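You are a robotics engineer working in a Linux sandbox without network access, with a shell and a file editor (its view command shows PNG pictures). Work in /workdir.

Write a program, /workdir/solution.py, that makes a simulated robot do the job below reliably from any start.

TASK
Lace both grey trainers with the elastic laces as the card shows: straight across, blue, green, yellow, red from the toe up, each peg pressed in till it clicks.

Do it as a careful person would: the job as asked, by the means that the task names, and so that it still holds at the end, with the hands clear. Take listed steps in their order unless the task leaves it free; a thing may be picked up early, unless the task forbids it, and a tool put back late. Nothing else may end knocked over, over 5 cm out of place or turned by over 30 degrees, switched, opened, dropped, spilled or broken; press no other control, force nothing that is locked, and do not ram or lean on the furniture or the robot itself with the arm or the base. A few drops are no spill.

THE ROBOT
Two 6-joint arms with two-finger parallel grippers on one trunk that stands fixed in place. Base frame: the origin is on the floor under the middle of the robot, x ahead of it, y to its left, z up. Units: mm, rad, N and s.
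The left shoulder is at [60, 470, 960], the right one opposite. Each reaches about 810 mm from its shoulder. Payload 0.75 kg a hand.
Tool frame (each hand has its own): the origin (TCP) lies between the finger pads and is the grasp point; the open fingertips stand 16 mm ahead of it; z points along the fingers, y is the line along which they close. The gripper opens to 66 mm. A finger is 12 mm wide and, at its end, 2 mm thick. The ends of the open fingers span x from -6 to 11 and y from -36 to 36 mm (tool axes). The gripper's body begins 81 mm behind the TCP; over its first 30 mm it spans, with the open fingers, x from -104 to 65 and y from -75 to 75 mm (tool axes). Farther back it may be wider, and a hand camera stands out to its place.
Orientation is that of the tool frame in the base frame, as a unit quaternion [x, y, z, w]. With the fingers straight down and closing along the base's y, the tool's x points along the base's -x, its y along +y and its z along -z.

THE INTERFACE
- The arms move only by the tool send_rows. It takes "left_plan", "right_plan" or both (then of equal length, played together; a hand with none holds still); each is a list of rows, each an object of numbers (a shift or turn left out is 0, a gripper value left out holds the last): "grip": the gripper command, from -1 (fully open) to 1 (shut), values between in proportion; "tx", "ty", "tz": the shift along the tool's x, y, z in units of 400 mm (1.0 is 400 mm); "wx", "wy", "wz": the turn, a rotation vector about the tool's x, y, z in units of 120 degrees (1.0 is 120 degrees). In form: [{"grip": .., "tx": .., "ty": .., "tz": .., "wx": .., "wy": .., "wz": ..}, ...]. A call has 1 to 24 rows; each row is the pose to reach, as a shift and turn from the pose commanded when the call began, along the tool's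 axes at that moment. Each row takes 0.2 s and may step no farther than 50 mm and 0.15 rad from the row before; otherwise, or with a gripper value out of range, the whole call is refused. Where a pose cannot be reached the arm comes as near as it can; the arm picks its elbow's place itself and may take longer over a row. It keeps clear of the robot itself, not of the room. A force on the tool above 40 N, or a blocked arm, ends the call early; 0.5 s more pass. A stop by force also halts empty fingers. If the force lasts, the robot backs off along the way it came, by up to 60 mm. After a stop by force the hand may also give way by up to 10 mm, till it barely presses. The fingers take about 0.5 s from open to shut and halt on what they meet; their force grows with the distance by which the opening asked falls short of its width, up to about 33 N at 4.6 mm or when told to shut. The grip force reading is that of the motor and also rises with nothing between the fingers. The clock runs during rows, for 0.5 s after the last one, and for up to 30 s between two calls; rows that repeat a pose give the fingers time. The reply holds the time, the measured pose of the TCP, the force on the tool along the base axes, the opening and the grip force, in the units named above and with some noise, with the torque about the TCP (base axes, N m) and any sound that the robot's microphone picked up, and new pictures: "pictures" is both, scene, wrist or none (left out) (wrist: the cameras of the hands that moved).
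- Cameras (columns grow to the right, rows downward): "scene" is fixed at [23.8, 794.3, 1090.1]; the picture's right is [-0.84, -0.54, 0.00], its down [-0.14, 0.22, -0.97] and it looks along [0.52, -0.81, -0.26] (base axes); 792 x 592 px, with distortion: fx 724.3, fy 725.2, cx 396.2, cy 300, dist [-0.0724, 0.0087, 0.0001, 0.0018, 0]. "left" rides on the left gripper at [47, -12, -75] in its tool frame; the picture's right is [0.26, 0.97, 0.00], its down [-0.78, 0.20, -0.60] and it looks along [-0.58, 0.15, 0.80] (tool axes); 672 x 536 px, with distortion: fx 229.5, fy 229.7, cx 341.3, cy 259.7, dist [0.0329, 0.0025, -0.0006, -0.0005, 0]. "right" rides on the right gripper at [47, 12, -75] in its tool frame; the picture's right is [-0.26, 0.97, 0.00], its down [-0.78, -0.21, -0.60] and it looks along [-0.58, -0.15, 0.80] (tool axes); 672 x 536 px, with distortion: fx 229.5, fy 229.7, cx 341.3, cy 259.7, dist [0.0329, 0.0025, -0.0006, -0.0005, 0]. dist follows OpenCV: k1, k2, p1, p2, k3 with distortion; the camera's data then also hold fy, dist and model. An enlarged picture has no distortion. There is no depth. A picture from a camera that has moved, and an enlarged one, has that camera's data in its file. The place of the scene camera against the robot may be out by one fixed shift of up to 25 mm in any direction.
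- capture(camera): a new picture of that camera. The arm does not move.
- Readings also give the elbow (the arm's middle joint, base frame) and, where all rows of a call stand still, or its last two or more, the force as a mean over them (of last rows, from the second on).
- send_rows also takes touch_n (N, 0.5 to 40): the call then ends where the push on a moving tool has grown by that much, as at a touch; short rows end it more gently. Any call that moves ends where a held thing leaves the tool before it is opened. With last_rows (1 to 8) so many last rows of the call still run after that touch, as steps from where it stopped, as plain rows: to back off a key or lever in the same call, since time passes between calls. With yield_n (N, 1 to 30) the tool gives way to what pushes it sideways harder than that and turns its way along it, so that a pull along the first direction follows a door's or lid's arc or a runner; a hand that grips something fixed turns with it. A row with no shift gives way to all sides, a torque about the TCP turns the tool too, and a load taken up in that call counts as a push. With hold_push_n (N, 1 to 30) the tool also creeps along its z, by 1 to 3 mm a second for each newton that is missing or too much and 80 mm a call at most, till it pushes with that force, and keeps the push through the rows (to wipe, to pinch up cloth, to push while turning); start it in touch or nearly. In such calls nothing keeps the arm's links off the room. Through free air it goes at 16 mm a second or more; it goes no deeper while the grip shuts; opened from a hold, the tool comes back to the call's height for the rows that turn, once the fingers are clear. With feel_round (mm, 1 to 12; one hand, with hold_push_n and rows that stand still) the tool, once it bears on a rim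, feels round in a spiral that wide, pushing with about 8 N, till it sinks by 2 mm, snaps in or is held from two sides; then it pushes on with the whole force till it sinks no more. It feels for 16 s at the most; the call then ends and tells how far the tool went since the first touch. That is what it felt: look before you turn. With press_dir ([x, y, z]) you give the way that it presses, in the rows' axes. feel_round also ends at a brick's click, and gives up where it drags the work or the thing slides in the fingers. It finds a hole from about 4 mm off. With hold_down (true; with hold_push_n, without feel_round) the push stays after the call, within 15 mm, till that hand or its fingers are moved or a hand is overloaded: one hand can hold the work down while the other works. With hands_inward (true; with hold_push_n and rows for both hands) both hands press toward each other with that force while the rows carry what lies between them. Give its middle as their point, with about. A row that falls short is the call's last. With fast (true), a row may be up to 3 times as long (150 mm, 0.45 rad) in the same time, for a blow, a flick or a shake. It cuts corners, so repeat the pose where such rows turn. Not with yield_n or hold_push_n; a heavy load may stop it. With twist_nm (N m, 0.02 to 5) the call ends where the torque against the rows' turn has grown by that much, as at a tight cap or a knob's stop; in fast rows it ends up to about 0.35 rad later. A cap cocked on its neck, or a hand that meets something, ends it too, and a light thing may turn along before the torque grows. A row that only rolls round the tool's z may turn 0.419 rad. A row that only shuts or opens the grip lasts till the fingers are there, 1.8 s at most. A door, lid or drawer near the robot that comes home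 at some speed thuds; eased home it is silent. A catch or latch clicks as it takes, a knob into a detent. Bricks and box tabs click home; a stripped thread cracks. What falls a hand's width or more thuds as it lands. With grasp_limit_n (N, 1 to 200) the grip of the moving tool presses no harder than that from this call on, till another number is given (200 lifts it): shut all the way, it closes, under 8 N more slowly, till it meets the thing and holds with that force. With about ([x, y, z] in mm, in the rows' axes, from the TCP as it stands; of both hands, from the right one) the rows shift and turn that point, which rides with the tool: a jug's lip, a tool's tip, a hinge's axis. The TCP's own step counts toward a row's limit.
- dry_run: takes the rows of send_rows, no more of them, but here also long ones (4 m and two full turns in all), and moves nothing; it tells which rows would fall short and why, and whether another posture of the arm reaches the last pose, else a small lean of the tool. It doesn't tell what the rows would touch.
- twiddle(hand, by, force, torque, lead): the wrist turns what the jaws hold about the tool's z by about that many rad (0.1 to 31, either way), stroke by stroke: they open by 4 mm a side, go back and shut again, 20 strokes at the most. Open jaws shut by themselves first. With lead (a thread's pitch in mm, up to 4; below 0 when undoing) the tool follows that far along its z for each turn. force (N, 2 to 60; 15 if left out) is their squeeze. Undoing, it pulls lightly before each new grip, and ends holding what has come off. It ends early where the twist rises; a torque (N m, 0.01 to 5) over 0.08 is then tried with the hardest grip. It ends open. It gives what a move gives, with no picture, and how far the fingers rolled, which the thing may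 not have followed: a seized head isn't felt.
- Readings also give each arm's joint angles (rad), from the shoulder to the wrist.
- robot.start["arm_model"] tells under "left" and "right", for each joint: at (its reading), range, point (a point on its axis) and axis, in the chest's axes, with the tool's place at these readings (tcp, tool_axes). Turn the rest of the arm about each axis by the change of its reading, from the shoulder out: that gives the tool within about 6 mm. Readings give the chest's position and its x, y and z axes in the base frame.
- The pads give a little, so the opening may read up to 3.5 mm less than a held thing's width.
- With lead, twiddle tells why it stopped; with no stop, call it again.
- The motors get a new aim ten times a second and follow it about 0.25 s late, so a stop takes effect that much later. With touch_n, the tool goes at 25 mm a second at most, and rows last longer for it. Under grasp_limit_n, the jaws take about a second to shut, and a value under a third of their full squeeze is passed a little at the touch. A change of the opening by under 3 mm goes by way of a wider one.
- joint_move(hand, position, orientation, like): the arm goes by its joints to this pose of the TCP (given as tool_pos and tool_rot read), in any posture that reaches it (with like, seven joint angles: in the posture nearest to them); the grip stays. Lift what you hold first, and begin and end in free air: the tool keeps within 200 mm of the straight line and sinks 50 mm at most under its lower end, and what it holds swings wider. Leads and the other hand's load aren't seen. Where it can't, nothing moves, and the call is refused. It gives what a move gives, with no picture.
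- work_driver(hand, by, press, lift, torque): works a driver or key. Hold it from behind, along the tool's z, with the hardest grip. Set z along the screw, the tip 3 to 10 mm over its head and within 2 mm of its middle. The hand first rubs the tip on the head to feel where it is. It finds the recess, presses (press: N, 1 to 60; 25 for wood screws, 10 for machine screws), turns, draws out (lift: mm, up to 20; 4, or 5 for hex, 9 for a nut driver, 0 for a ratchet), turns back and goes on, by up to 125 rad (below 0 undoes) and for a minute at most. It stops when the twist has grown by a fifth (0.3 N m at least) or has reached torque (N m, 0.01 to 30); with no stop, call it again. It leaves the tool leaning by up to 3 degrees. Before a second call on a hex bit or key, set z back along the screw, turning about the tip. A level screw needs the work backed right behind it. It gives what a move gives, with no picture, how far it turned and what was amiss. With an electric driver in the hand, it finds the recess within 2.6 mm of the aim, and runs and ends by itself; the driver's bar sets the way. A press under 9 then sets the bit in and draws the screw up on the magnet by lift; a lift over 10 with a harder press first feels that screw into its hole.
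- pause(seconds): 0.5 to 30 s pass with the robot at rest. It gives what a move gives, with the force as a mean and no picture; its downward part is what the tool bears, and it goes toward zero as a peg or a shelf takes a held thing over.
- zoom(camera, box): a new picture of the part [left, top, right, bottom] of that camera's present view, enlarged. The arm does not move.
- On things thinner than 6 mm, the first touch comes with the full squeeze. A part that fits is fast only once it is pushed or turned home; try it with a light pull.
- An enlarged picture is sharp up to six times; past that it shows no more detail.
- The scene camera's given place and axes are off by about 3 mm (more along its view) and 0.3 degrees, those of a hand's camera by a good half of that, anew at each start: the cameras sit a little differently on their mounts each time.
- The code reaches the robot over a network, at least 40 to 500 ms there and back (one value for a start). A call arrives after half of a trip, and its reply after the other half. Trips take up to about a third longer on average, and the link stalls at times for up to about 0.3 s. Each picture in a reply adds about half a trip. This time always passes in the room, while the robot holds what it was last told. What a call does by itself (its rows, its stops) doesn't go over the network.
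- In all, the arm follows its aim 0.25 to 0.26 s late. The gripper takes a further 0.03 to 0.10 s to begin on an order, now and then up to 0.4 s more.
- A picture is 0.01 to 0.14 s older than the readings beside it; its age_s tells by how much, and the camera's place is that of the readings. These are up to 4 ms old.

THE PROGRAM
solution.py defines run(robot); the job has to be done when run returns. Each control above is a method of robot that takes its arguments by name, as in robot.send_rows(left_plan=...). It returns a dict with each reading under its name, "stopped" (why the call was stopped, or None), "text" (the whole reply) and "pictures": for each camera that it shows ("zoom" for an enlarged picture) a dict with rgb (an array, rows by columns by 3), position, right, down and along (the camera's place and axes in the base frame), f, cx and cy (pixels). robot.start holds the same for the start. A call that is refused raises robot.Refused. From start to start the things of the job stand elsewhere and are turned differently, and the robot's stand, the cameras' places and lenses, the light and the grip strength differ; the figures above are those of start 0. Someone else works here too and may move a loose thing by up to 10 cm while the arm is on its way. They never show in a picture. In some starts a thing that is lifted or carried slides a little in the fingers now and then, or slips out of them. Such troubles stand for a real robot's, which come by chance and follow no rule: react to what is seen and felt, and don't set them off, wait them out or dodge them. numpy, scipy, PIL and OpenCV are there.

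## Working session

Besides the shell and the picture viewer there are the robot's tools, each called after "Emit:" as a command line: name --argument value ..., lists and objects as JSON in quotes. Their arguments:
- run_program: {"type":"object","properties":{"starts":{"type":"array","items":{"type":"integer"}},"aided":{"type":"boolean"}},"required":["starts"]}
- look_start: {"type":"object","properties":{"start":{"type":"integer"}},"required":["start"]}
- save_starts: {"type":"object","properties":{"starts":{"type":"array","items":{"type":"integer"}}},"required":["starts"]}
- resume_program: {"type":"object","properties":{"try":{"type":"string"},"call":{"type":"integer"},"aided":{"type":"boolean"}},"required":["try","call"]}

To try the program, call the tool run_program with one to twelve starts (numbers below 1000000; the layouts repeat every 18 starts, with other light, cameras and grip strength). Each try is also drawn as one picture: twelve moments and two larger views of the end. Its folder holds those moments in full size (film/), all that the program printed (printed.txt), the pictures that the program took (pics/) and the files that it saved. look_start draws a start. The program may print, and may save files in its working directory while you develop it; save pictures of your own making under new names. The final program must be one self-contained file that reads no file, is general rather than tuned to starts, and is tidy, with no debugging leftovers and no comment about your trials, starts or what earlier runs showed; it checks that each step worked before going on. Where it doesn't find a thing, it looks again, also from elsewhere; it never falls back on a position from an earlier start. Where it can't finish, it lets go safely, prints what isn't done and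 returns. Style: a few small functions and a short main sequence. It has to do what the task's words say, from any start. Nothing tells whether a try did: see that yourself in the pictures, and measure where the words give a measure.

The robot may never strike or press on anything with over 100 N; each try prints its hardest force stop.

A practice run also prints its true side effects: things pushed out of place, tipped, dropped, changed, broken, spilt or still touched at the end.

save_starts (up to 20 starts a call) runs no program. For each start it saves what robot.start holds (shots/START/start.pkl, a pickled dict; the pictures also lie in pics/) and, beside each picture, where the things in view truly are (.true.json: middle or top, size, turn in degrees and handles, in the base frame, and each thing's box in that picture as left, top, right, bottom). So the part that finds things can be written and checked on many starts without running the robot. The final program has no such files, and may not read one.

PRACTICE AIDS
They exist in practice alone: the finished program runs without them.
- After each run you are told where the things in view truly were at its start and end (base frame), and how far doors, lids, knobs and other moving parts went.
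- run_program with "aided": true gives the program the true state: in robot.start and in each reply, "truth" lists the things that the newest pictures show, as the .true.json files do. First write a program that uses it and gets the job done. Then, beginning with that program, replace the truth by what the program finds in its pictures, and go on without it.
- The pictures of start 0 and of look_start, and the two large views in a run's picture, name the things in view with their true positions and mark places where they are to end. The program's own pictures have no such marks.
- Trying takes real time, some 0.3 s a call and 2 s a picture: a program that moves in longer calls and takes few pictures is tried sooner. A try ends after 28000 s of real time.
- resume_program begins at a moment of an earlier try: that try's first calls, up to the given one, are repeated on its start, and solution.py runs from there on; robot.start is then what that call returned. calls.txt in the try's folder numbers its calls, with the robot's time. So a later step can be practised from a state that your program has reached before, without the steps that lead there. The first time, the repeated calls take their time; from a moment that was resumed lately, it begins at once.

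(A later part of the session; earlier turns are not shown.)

View /workdir/v/scenes0.png

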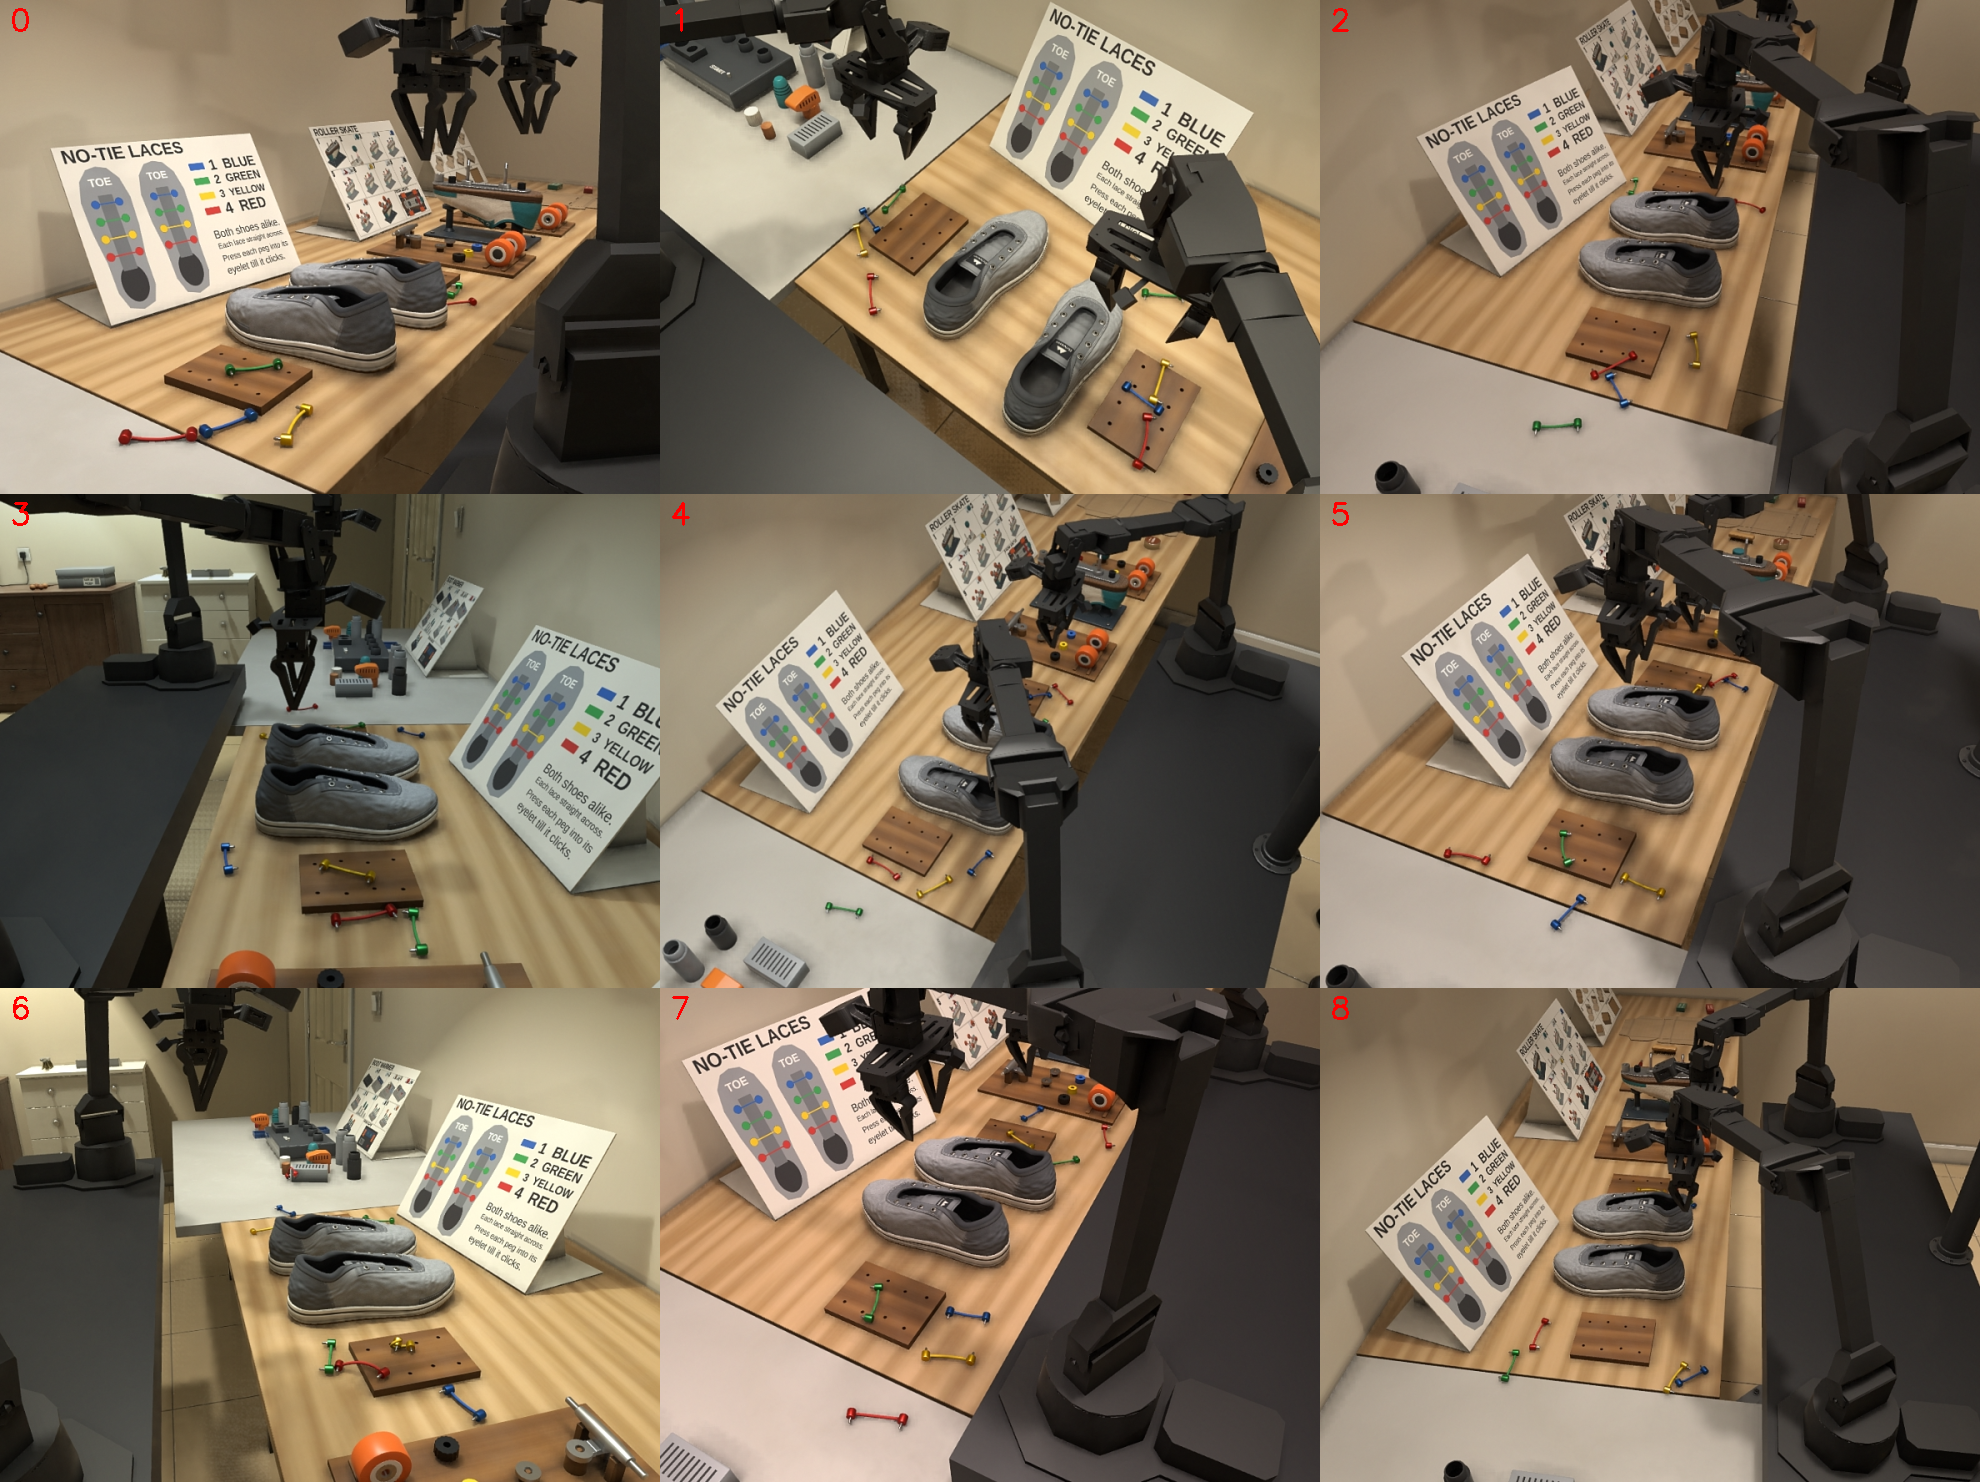

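View /workdir/v/scenes1.png

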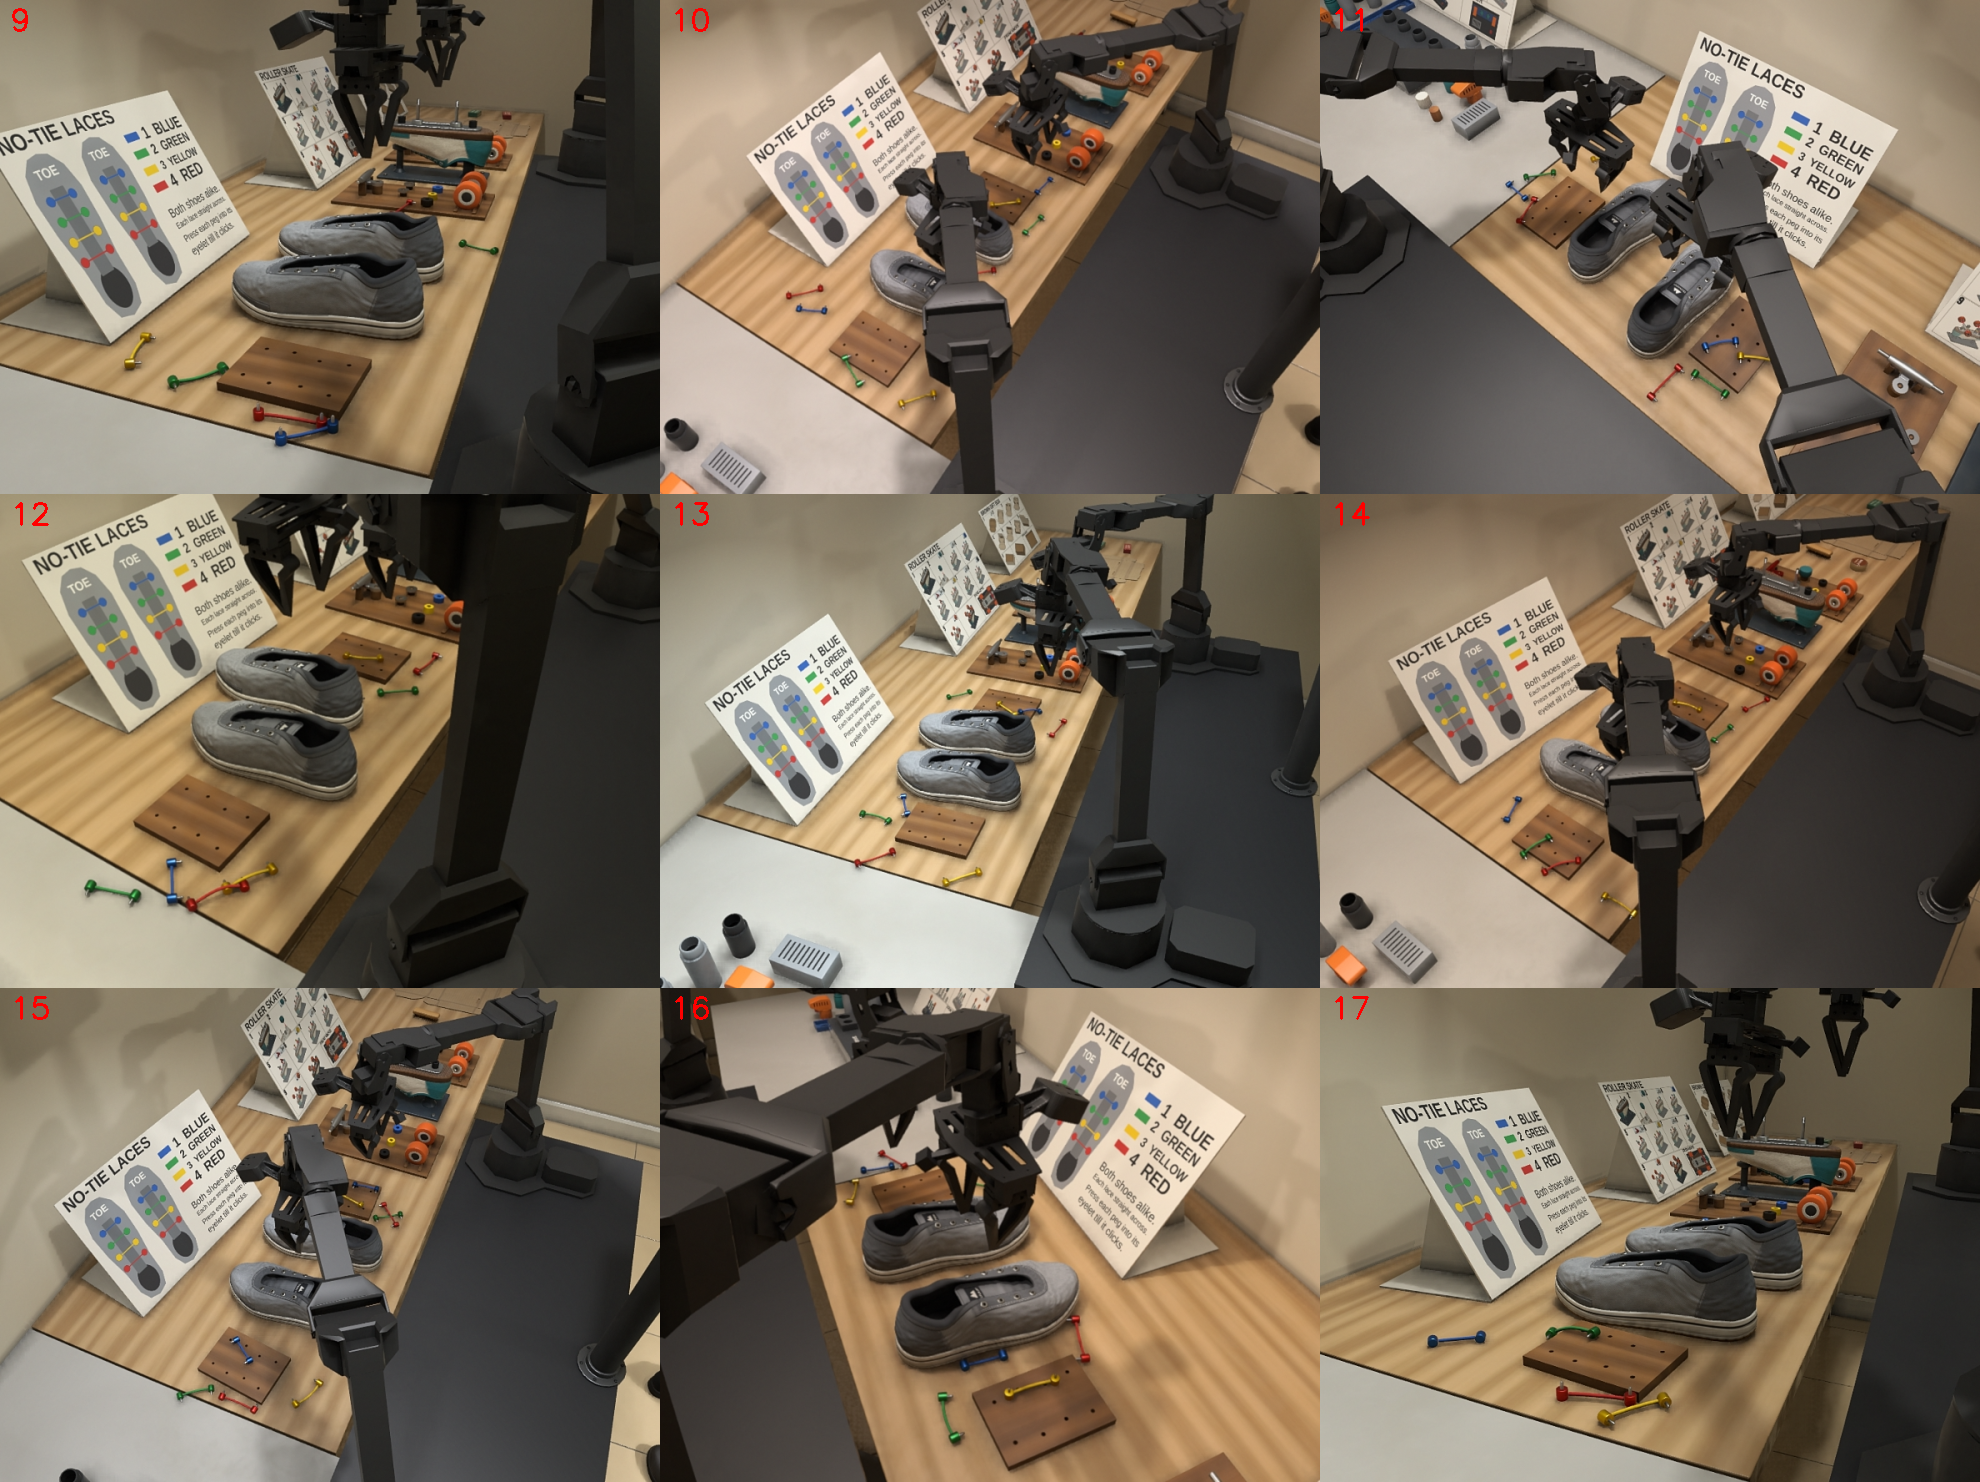

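```bash
cd /workdir; python3 -c "
import json,collections
names=collections.Counter()
for i in range(18):
    seen={}
    for c in ['scene','left','right']:
        for t in json.load(open(f'shots/{i}/pics/000_{c}.true.json'))['things']:
            seen[(t['name'],tuple(t['centre']))]=t
    print('--',i,len(seen))
    out=[]
    for k,t in seen.items():
        names[k[0]]+=1
        if 'peg' in k[0]: out.append(f\"{k[0][0]}{[int(v) for v in t['centre']]} t{t.get('tilt')}\")
        elif 'lace' not in k[0]: print(t)
    print(' '.join(out).replace(', ',','))
print(names)
"
```

```text
-- 0 16
b[440,340,746] t90 b[458,393,746] t90 b[496,-154,746] t90 b[445,-137,746] t90 g[512,291,758] t90 g[473,245,758] t90 g[419,-221,746] t90 g[411,-164,746] t90 y[378,360,746] t90 y[396,298,746] t90
-- 1 16
b[418,311,746] t90 b[435,364,746] t90 b[419,-255,758] t90 b[423,-200,758] t90 g[459,333,750] t180 g[519,344,750] t180 g[620,-196,746] t90 g[587,-143,746] t90 y[360,295,746] t90 y[394,349,746] t90
-- 2 16
b[444,318,746] t90 b[404,358,746] t90 b[534,-202,746] t90 b[542,-148,746] t90 g[459,417,746] t90 g[515,441,746] t90 g[604,-245,746] t90 g[595,-187,746] t90 y[343,198,746] t90 y[323,256,746] t90
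-- 3 16
b[594,323,746] t90 b[553,358,746] t90 b[233,-106,746] t90 b[244,-160,746] t90 g[461,357,758] t90 g[408,328,758] t90 g[472,-252,746] t90 g[471,-313,746] t90 y[246,325,746] t90 y[302,296,746] t90
-- 4 16
b[303,252,746] t90 b[292,198,746] t90 b[416,-246,758] t90 b[382,-287,746] t90 g[507,448,746] t90 g[450,430,746] t90 g[346,-194,746] t90 g[358,-135,746] t90 y[372,339,746] t90 y[339,284,746] t90
-- 5 16
b[380,493,746] t90 b[363,439,746] t90 b[256,-173,746] t90 b[308,-194,746] t90 g[410,390,758] t90 g[441,342,758] t90 g[471,-71,746] t90 g[413,-60,746] t90 y[255,387,746] t90 y[319,382,746] t90
-- 6 16
b[437,395,746] t90 b[460,343,746] t90 b[538,-370,746] t90 b[524,-316,746] t90 g[669,251,746] t90 g[618,281,746] t90 g[408,-174,746] t90 g[388,-233,746] t90 y[423,282,746] t90 y[360,270,746] t90
-- 7 16
b[257,357,746] t90 b[310,372,746] t90 b[415,-225,746] t90 b[431,-172,746] t90 g[410,441,758] t90 g[431,386,758] t90 g[276,-82,746] t90 g[322,-43,746] t90 y[244,427,746] t90 y[305,449,746] t90
-- 8 16
b[325,332,746] t90 b[282,298,746] t90 b[387,-228,746] t90 b[340,-198,746] t90 g[642,369,746] t90 g[641,309,746] t90 g[353,-218,746] t90 g[383,-166,746] t90 y[314,296,746] t90 y[339,354,746] t88
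-- 9 16
b[348,360,750] t180 b[306,323,750] t180 b[323,-252,746] t90 b[306,-200,746] t90 g[504,316,746] t90 g[465,269,746] t90 g[208,-223,746] t90 g[267,-240,746] t90 y[576,298,746] t90 y[596,238,746] t90
-- 10 16
b[606,231,746] t90 b[656,256,746] t90 b[376,-358,746] t90 b[383,-302,746] t90 g[434,323,746] t90 g[487,298,758] t91 g[344,-176,746] t90 g[335,-236,746] t90 y[297,270,746] t90 y[337,318,746] t90
-- 11 16
b[383,374,746] t90 b[387,430,746] t90 b[392,-163,758] t90 b[350,-129,758] t90 g[467,377,746] t90 g[420,413,746] t90 g[302,-140,746] t90 g[306,-201,746] t90 y[601,295,746] t90 y[554,335,746] t90
-- 12 16
b[432,414,746] t90 b[395,455,746] t90 b[450,-39,746] t90 b[397,-19,746] t90 g[439,482,746] t90 g[496,500,746] t90 g[329,-95,746] t90 g[378,-59,746] t90 y[353,409,746] t90 y[322,357,746] t90
-- 13 16
b[526,255,746] t90 b[558,209,746] t90 b[417,-176,758] t90 b[377,-212,746] t89 g[550,289,746] t90 g[609,288,746] t90 g[624,-198,746] t90 g[581,-240,746] t90 y[330,348,746] t90 y[377,392,746] t90
-- 14 16
b[582,271,746] t90 b[600,218,746] t90 b[357,-143,746] t90 b[411,-141,746] t90 g[488,313,747] t87 g[468,259,758] t90 g[347,-173,746] t90 g[338,-233,746] t90 y[242,288,739] t86 y[304,293,746] t90
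-- 15 16
b[426,203,758] t90 b[472,172,758] t90 b[404,-330,758] t90 b[349,-336,758] t90 g[515,318,746] t90 g[467,281,746] t90 g[320,-257,746] t90 g[270,-290,746] t90 y[283,185,746] t90 y[307,242,746] t90
-- 16 16
b[390,313,746] t90 b[335,321,746] t90 b[342,-187,746] t90 b[398,-194,746] t90 g[511,200,746] t90 g[557,161,746] t90 g[301,-226,746] t90 g[294,-284,746] t90 y[307,287,746] t90 y[282,230,746] t90
-- 17 16
b[656,279,746] t90 b[611,244,746] t90 b[540,-308,746] t90 g[480,204,758] t90 g[537,205,746] t90 g[324,-171,746] t90 g[337,-229,746] t90 y[390,334,746] t90 y[353,284,746] t90 y[452,-274,758] t90 y[466,-211,758] t90
Counter({'green lace peg': 72, 'blue lace peg': 71, 'yellow lace peg': 38, 'green elastic lace': 36, 'yellow elastic lace': 36, 'blue elastic lace': 35})
```

Emit:
look_start --start 1

```text
time_s: 0.0
left_tool_pos: [418.3, 228.7, 1007.5]
left_tool_rot: [0.001, 1.0, 0.004, -0.006]
left_contact_force: [0.3, 0.4, 0.3]
left_wrist_torque: [-0.02, -0.01, -0.01]
left_grip_width: 66.0
left_grip_force: 0.1
left_joint angles: [0.592, 0.265, 0.0, 1.395, 0.002, 1.497, 0.588]
left_elbow: [173.5, 395.7, 1231.9]
right_tool_pos: [373.7, -185.1, 1015.7]
right_tool_rot: [-0.002, 1.0, -0.006, -0.006]
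right_contact_force: [0.2, 0.2, 0.6]
right_wrist_torque: [0.02, -0.01, 0.01]
right_grip_width: 66.1
right_grip_force: 0.1
right_joint angles: [0.738, 0.236, 0.0, 1.408, 0.0, 1.513, 0.733]
right_elbow: [156.1, -382.4, 1238.5]
chest position: [0.0, 0.2, 960.1]
chest axes: [[1.0, 0.0, 0.0], [0.0, 1.0, 0.0], [0.0, 0.0, 1.0]]
pictures: runs/002_start1/pics/000_scene.png, runs/002_start1/pics/000_right.png, runs/002_start1/pics/000_left.png
```

View /workdir/runs/002_start1/pics/000_scene.png

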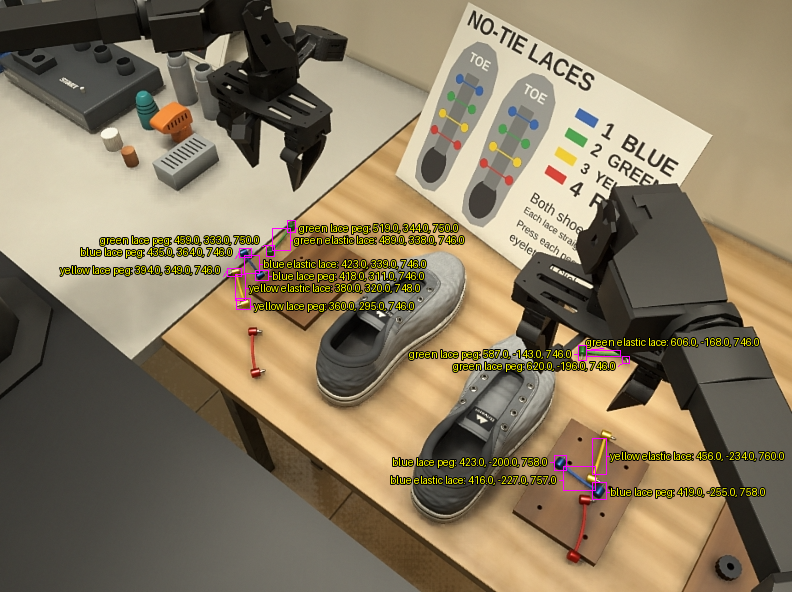

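```bash
cd /workdir; cat > lib0.py <<'EOF'
import numpy as np, cv2, pickle, time
from scipy.spatial.transform import Rotation as Rot

def unit(v):
    v = np.asarray(v, float); return v / np.linalg.norm(v)
def rotv(v):
    return Rot.from_rotvec(v).as_matrix()
DOWN = np.diag([-1.0, 1.0, -1.0])
def rz(a): return rotv([0, 0, a])

class Arm:
    def __init__(s, robot, side):
        s.robot, s.side = robot, side
        s.note(robot.start)
        s.cp, s.cR = s.p.copy(), s.R.copy()
        s.grip = -1.0
    def note(s, r):
        s.r = r
        s.p = np.array(r[s.side + '_tool_pos'], float)
        s.R = Rot.from_quat(r[s.side + '_tool_rot']).as_matrix()
        s.F = np.array(r[s.side + '_contact_force'], float)
        s.w = r[s.side + '_grip_width']
        s.q = np.array(r[s.side + '_joint angles'])
    def rows(s, p, R, step=40, turn=0.13, nmin=1):
        d = s.cR.T @ (p - s.cp); w = Rot.from_matrix(s.cR.T @ R).as_rotvec()
        n = max(nmin, int(np.ceil(np.linalg.norm(d) / step)), int(np.ceil(np.linalg.norm(w) / turn)))
        return d, w, n
    def move(s, p=None, R=None, grip=None, step=40, nmin=1, hold=0, **kw):
        p = s.cp if p is None else np.asarray(p, float); R = s.cR if R is None else R
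        if grip is not None: s.grip = grip
        while True:
            d, w, n = s.rows(p, R, step, nmin=nmin)
            m = min(n, 24 - hold)
            plan = []
            for i in list(range(1, m + 1)) + [m] * hold:
                t, a = d * i / n / 400, w * i / n / np.radians(120)
                plan.append(dict(grip=s.grip, tx=t[0], ty=t[1], tz=t[2], wx=a[0], wy=a[1], wz=a[2]))
            r = s.robot.send_rows(**{s.side + '_plan': plan}, **kw)
            s.note(r)
            s.cp, s.cR = s.cp + s.cR @ d * m / n, s.cR @ rotv(w * m / n)
            if r['stopped']:
                print('stopped', r['stopped']); s.cp, s.cR = s.p.copy(), s.R.copy(); return r
            if m == n: return r
def short(r):
    return r['text'].replace('\n', '; ')
EOF
cat > exp.py <<'EOF'
def run(robot):
    L = Arm(robot, 'left'); Rr = Arm(robot, 'right')
    log = []
    def snap(a, tag, zoom=None):
        r = robot.capture(camera=a.side)
        log.append((tag, r))
        print(tag, a.cp.round(1), a.p, Rot.from_matrix(a.cR.T @ a.R).as_rotvec().round(3), a.F)
        if zoom:
            r = robot.zoom(camera=a.side, box=zoom); log.append((tag + 'z', r))
        return r
    r = L.move([470, 130, 950], DOWN); print(r.keys(), r['text'])
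    r = snap(L, 'shoe', [241, 160, 441, 320]); print(r['text']); print({k:v for k,v in r['pictures']['zoom'].items() if k!='rgb'}, r['pictures']['zoom']['rgb'].shape); print(r.get('truth'))
    L.move([520, 130, 880], DOWN)
    r = snap(L, 'shoe2', [241, 160, 441, 320]); print(r.get('truth'))
    L.move([440, 330, 900], DOWN)
    snap(L, 'laces')
    L.move([396, 298, 790], DOWN)
    r = snap(L, 'peg', [241, 160, 441, 320]); print(r.get('truth'))
    L.move([396, 298, 830], DOWN, grip=1, hold=4)
    r = snap(L, 'shut', [241, 160, 441, 320])
    r = robot.zoom(camera='scene', box=[250, 300, 450, 550]); log.append(('sc', r))
    pickle.dump(log, open('log.pkl', 'wb'))
EOF
cat lib0.py exp.py > solution.py
```

```text
(no output)
```

Emit:
run_program --starts '[0]' --aided true

```text
start 0: the program ran to its end; ended at 11 s after 15 calls; force stops 0; side effects: none; picture: runs/003_start0/film.png
truly, at the start (base frame, mm): blue elastic lace middle [446.0, 368.0, 744.0]; blue lace peg middle [440.0, 340.0, 746.0], turned 69.0 degrees; blue lace peg middle [458.0, 393.0, 746.0], turned -107.0 degrees; blue elastic lace middle [472.0, -139.0, 747.0]; blue lace peg middle [496.0, -154.0, 746.0], turned 150.0 degrees; blue lace peg middle [445.0, -137.0, 746.0], turned -9.0 degrees; green elastic lace middle [496.0, 265.0, 756.0]; green lace peg middle [512.0, 291.0, 758.0], turned -127.0 degrees; green lace peg middle [473.0, 245.0, 758.0], turned 46.0 degrees; green elastic lace middle [407.0, -194.0, 744.0]; green lace peg middle [419.0, -221.0, 746.0], turned 113.0 degrees; green lace peg middle [411.0, -164.0, 746.0], turned -96.0 degrees; yellow elastic lace middle [385.0, 328.0, 748.0]; yellow lace peg middle [378.0, 360.0, 746.0], turned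 -65.0 degrees; yellow lace peg middle [396.0, 298.0, 746.0], turned 99.0 degrees; yellow elastic lace middle [554.0, -94.0, 746.0]
truly, at the end (base frame, mm): blue elastic lace middle [446.0, 368.0, 744.0]; blue lace peg middle [440.0, 340.0, 746.0], turned 69.0 degrees; blue lace peg middle [458.0, 393.0, 746.0], turned -107.0 degrees; blue elastic lace middle [472.0, -139.0, 747.0]; blue lace peg middle [496.0, -154.0, 746.0], turned 150.0 degrees; blue lace peg middle [445.0, -137.0, 746.0], turned -9.0 degrees; green elastic lace middle [496.0, 265.0, 756.0]; green lace peg middle [512.0, 291.0, 758.0], turned -127.0 degrees; green lace peg middle [473.0, 245.0, 758.0], turned 46.0 degrees; green elastic lace middle [407.0, -194.0, 744.0]; green lace peg middle [419.0, -221.0, 746.0], turned 113.0 degrees; green lace peg middle [411.0, -164.0, 746.0], turned -96.0 degrees; yellow elastic lace middle [385.0, 328.0, 748.0]; yellow lace peg middle [378.0, 360.0, 746.0], turned -65.0 degrees; yellow lace peg middle [396.0, 298.0, 746.0], turned 99.0 degrees; yellow elastic lace middle [554.0, -94.0, 746.0]
.0, 745.0]], 'top_z': 745.0}, {'name': 'blue lace peg', 'centre': [440.0, 340.0, 746.0], 'size': [12.0, 12.0, 20.0], 'yaw': 69.0, 'tilt': 90, 'foot_top_z': [739.0, 753.0]}, {'name': 'blue lace peg', 'centre': [458.0, 393.0, 746.0], 'size': [12.0, 12.0, 20.0], 'yaw': -107.0, 'tilt': 90, 'foot_top_z': [739.0, 753.0]}, {'name': 'blue elastic lace', 'centre': [472.0, -139.0, 747.0], 'corners': [[452.0, -134.0, 746.0], [492.0, -148.0, 746.0], [492.0, -148.0, 746.0], [452.0, -134.0, 746.0]], 'top_z': 747.0}, {'name': 'blue lace peg', 'centre': [496.0, -154.0, 746.0], 'size': [12.0, 12.0, 20.0], 'yaw': 150.0, 'tilt': 90, 'foot_top_z': [740.0, 752.0]}, {'name': 'blue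 lace peg', 'centre': [445.0, -137.0, 746.0], 'size': [12.0, 12.0, 20.0], 'yaw': -9.0, 'tilt': 90, 'foot_top_z': [740.0, 752.0]}, {'name': 'green elastic lace', 'centre': [496.0, 265.0, 756.0], 'corners': [[480.0, 247.0, 757.0], [480.0, 247.0, 757.0], [511.0, 284.0, 757.0], [511.0, 284.0, 757.0]], 'top_z': 757.0}, {'name': 'green lace peg', 'centre': [512.0, 291.0, 758.0], 'size': [12.0, 12.0, 20.0], 'yaw': -127.0, 'tilt': 90, 'foot_top_z': [751.0, 765.0]}, {'name': 'green lace peg', 'centre': [473.0, 245.0, 758.0], 'size': [12.0, 12.0, 20.0], 'yaw': 46.0, 'tilt': 90, 'foot_top_z': [751.0, 765.0]}, {'name': 'green elastic lace', 'centre': [407.0, -194.0, 744.0], 'corners': [[406.0, -170.0, 745.0], [413.0, -217.0, 745.0], [413.0, -217.0, 745.0], [406.0, -170.0, 745.0]], 'top_z': 745.0}, {'name': 'green lace peg', 'centre': [419.0, -221.0, 746.0], 'size': [12.0, 12.0, 20.0], 'yaw': 113.0, 'tilt': 90, 'foot_top_z': [739.0, 753.0]}, {'name': 'green lace peg', 'centre': [411.0, -164.0, 746.0], 'size': [12.0, 12.0, 20.0], 'yaw': -96.0, 'tilt': 90, 'foot_top_z': [739.0, 753.0]}, {'name': 'yellow elastic lace', 'centre': [385.0, 328.0, 748.0], 'corners': [[377.0, 352.0, 747.0], [391.0, 303.0, 747.0], [391.0, 303.0, 747.0], [377.0, 352.0, 747.0]], 'top_z': 749.0}, {'name': 'yellow lace peg', 'centre': [378.0, 360.0, 746.0], 'size': [12.0, 12.0, 20.0], 'yaw': -65.0, 'tilt': 90, 'foot_top_z': [739.0, 753.0]}, {'name': 'yellow lace peg', 'centre': [396.0, 298.0, 746.0], 'size': [12.0, 12.0, 20.0], 'yaw': 99.0, 'tilt': 90, 'foot_top_z': [739.0, 753.0]}, {'name': 'yellow elastic lace', 'centre': [554.0, -94.0, 746.0], 'corners': [[528.0, -95.0, 746.0], [528.0, -95.0, 746.0], [580.0, -95.0, 746.0], [580.0, -95.0, 746.0]], 'top_z': 746.0}]
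shut [396. 298. 830.] [390.5 297.7 824.4] [0.    0.02  0.006] [-0.1  0.6 -3.9]
```

```bash
cd /workdir; ls runs/003_start0 runs/003_start0/pics; cut -c1-400 runs/003_start0/printed.txt; cat runs/003_start0/calls.txt | cut -c1-200
```

```text
runs/003_start0:
calls.txt
film
film.png
log.pkl
pics
printed.txt
solution.py

runs/003_start0/pics:
000_left.json
000_left.png
000_right.json
000_right.png
000_scene.json
000_scene.png
002_left.json
002_left.png
003_zoom.json
003_zoom.png
005_left.json
005_left.png
006_zoom.json
006_zoom.png
009_left.json
009_left.png
011_left.json
011_left.png
012_zoom.json
012_zoom.png
014_left.json
014_left.png
015_zoom.json
015_zoom.png
016_zoom.json
016_zoom.png
dict_keys(['stopped', 'text', 'time_s', 'left_tool_pos', 'left_tool_rot', 'left_contact_force', 'left_wrist_torque', 'left_grip_width', 'left_grip_force', 'left_joint angles', 'left_elbow', 'right_tool_pos', 'right_tool_rot', 'right_contact_force', 'right_wrist_torque', 'right_grip_width', 'right_grip_force', 'right_joint angles', 'right_elbow', "left joints allow a turn about the tool's z of", 'c
left_tool_pos: [468.6, 130.6, 949.9]
left_tool_rot: [0.0, 1.0, 0.0, -0.003]
left_contact_force: [-7.6, 7.8, -1.9]
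left_wrist_torque: [-0.07, -0.12, 0.0]
left_grip_width: 66.1
left_grip_force: 0.0
left_joint angles: [0.693, 0.667, 0.0, 0.935, 0.003, 1.543, 0.691]
left_elbow: [240.4, 324.2, 1159.7]
right_tool_pos: [278.1, -76.5, 1051.8]
right_tool_rot: [-0.003, 1.0, -0.008, -0.004]
right_contact_force: [0.1, 0.1, 0.0]
right_wrist_torque: [0.04, -0.02, 0.03]
right_grip_width: 65.9
right_grip_force: 0.2
right_joint angles: [1.065, 0.335, 0.0, 1.143, 0.0, 1.681, 1.059]
right_elbow: [135.3, -335.3, 1225.6]
left joints allow a turn about the tool's z of: [3.665, -2.269]
chest position: [0.2, -0.1, 959.8]
chest axes: [[1.0, 0.0, 0.0], [0.0, 1.0, 0.0], [0.0, 0.0, 1.0]]
shoe [470. 130. 950.] [468.6 130.6 949.9] [-0.     0.006  0.   ] [-7.6  7.8 -1.9]
3.38 times; it has an f, cx and cy of its own
{'position': array([ 422.9,  117.8, 1025.2]), 'right': array([-0.2571,  0.9664,  0.0016]), 'down': array([0.7774, 0.2059, 0.5943]), 'along': array([ 0.5741,  0.1541, -0.8042]), 'f': 775.7, 'cx': 336.7, 'cy': 334.2, 'age_s': 0.047} (538, 672, 3)
[{'name': 'blue elastic lace', 'centre': [446.0, 368.0, 744.0], 'corners': [[439.0, 347.0, 745.0], [439.0, 347.0, 745.0], [452.0, 388.0, 745.0], [452.0, 388.0, 745.0]], 'top_z': 745.0}, {'name': 'blue lace peg', 'centre': [440.0, 340.0, 746.0], 'size': [12.0, 12.0, 20.0], 'yaw': 69.0, 'tilt': 90, 'foot_top_z': [739.0, 753.0]}, {'name': 'blue lace peg', 'centre': [458.0, 393.0, 746.0], 'size': [12.
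shoe2 [520. 130. 880.] [517.8 130.3 879.3] [-0.004  0.008 -0.   ] [-10.1   7.9  -0.9]
[{'name': 'blue elastic lace', 'centre': [446.0, 368.0, 744.0], 'corners': [[439.0, 347.0, 745.0], [439.0, 347.0, 745.0], [452.0, 388.0, 745.0], [452.0, 388.0, 745.0]], 'top_z': 745.0}, {'name': 'blue lace peg', 'centre': [440.0, 340.0, 746.0], 'size': [12.0, 12.0, 20.0], 'yaw': 69.0, 'tilt': 90, 'foot_top_z': [739.0, 753.0]}, {'name': 'blue lace peg', 'centre': [458.0, 393.0, 746.0], 'size': [12.
laces [440. 330. 900.] [440.8 328.3 895.5] [-0.     0.016 -0.   ] [ 8.1 -2.4 -1.2]
peg [396. 298. 790.] [397.6 295.2 796.1] [ 0.008 -0.008  0.006] [1.1 0.4 3.2]
[{'name': 'blue elastic lace', 'centre': [446.0, 368.0, 744.0], 'corners': [[439.0, 347.0, 745.0], [439.0, 347.0, 745.0], [452.0, 388.0, 745.0], [452.0, 388.0, 745.0]], 'top_z': 745.0}, {'name': 'blue lace peg', 'centre': [440.0, 340.0, 746.0], 'size': [12.0, 12.0, 20.0], 'yaw': 69.0, 'tilt': 90, 'foot_top_z': [739.0, 753.0]}, {'name': 'blue lace peg', 'centre': [458.0, 393.0, 746.0], 'size': [12.
shut [396. 298. 830.] [390.5 297.7 824.4] [0.    0.02  0.006] [-0.1  0.6 -3.9]
1 1.6 s send_rows
2 1.8 s capture
3 2.1 s zoom
4 3.5 s send_rows
5 3.7 s capture
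6 4.0 s zoom
7 6.0 s send_rows
8 6.2 s capture
9 7.7 s send_rows
10 7.9 s capture
11 8.2 s zoom
12 10.2 s send_rows
13 10.4 s capture
14 10.7 s zoom
15 10.9 s zoom
```

```bash
cd /workdir; cat > mont.py <<'EOF'
import sys, cv2, numpy as np
def mont(files, out, cols=3, w=672, h=538, labels=None):
    ims=[]
    for i,f in enumerate(files):
        im=cv2.imread(f) if isinstance(f,str) else f[...,::-1].copy()
        s=min(w/im.shape[1],h/im.shape[0])
        im=cv2.resize(im,None,fx=s,fy=s,interpolation=cv2.INTER_AREA if s<1 else cv2.INTER_CUBIC)
        c=np.zeros((h,w,3),np.uint8); c[:im.shape[0],:im.shape[1]]=im[:h,:w]
        lab=labels[i] if labels else (f.split('/')[-1][:-4] if isinstance(f,str) else str(i))
        cv2.putText(c,str(lab),(4,16),0,0.5,(0,255,255),1)
        ims.append(c)
    while len(ims)%cols: ims.append(np.zeros((h,w,3),np.uint8))
    cv2.imwrite(out,np.vstack([np.hstack(ims[i:i+cols]) for i in range(0,len(ims),cols)]))
if __name__=='__main__':
    cols=int(sys.argv[2]); w=int(sys.argv[3])
    mont(sys.argv[4:],sys.argv[1],cols,w,int(w*0.8))
EOF
P=runs/003_start0/pics; python3 mont.py v/a.png 3 672 $P/002_left.png $P/003_zoom.png $P/005_left.png $P/006_zoom.png $P/009_left.png $P/011_left.png $P/012_zoom.png $P/014_left.png $P/016_zoom.png
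```

```text
(no output)
```

View /workdir/v/a.png

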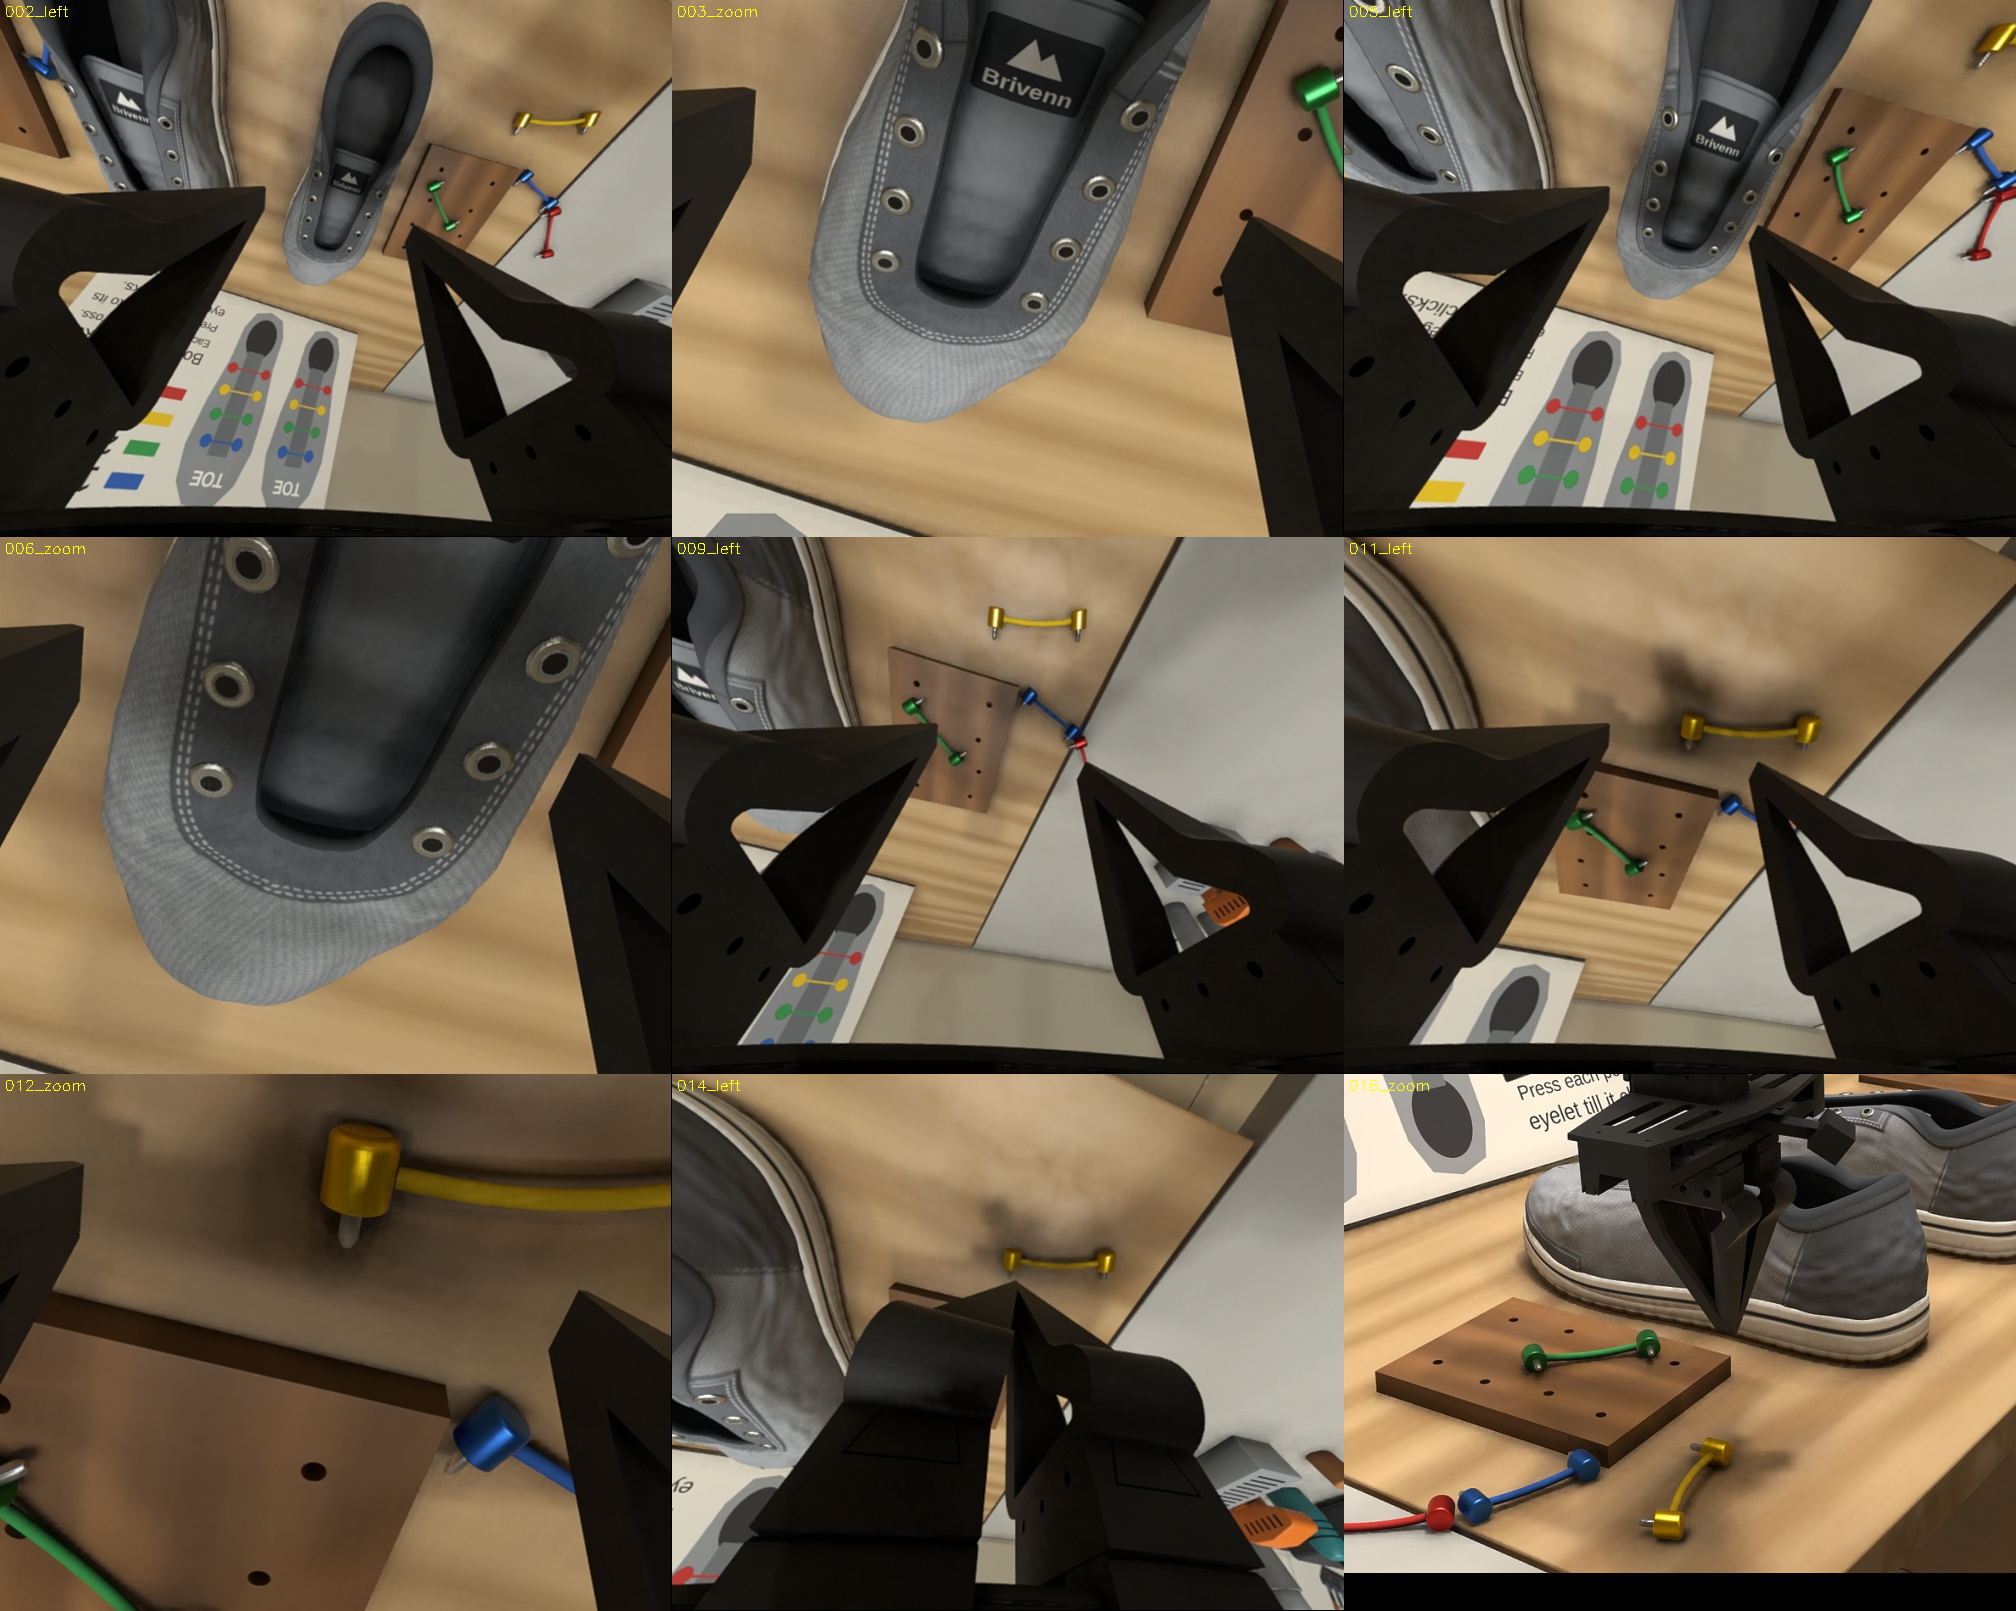

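```bash
cd /workdir; cat > exp.py <<'EOF'
def run(robot):
    L = Arm(robot, 'left')
    log = []
    def rec(tag):
        log.append((tag, L.cp.copy(), L.cR.copy(), {k: v for k, v in L.r.items() if k != 'pictures'}))
        print(tag, L.r['time_s'], (L.cp).round(1), (L.p - L.cp).round(1), (1000*Rot.from_matrix(L.cR.T @ L.R).as_rotvec()).round(0), L.F)
    P = np.array([500., 130, 900])
    L.move(P, DOWN); rec('arrive')
    for t in (0.5, 2, 10):
        L.note(robot.pause(seconds=t)); rec('pause')
    for ax in range(3):
        for d in [1,2,3,4,6,8,10,12,14,12,10,8,6,4,2,0,-2,-4,-6,-4,-2,0]:
            L.move(P + np.eye(3)[ax] * d); rec('ax%d' % ax)
    rng = np.random.default_rng(0)
    for i in range(60):
        L.move(P + rng.uniform(-25, 25, 3), rotv(rng.uniform(-.15, .15, 3)) @ DOWN, nmin=int(rng.integers(1, 6))); rec('rand')
    pickle.dump((robot.start['arm_model'], log), open('log.pkl', 'wb'))
EOF
cat lib0.py exp.py > solution.py
```

```text
(no output)
```

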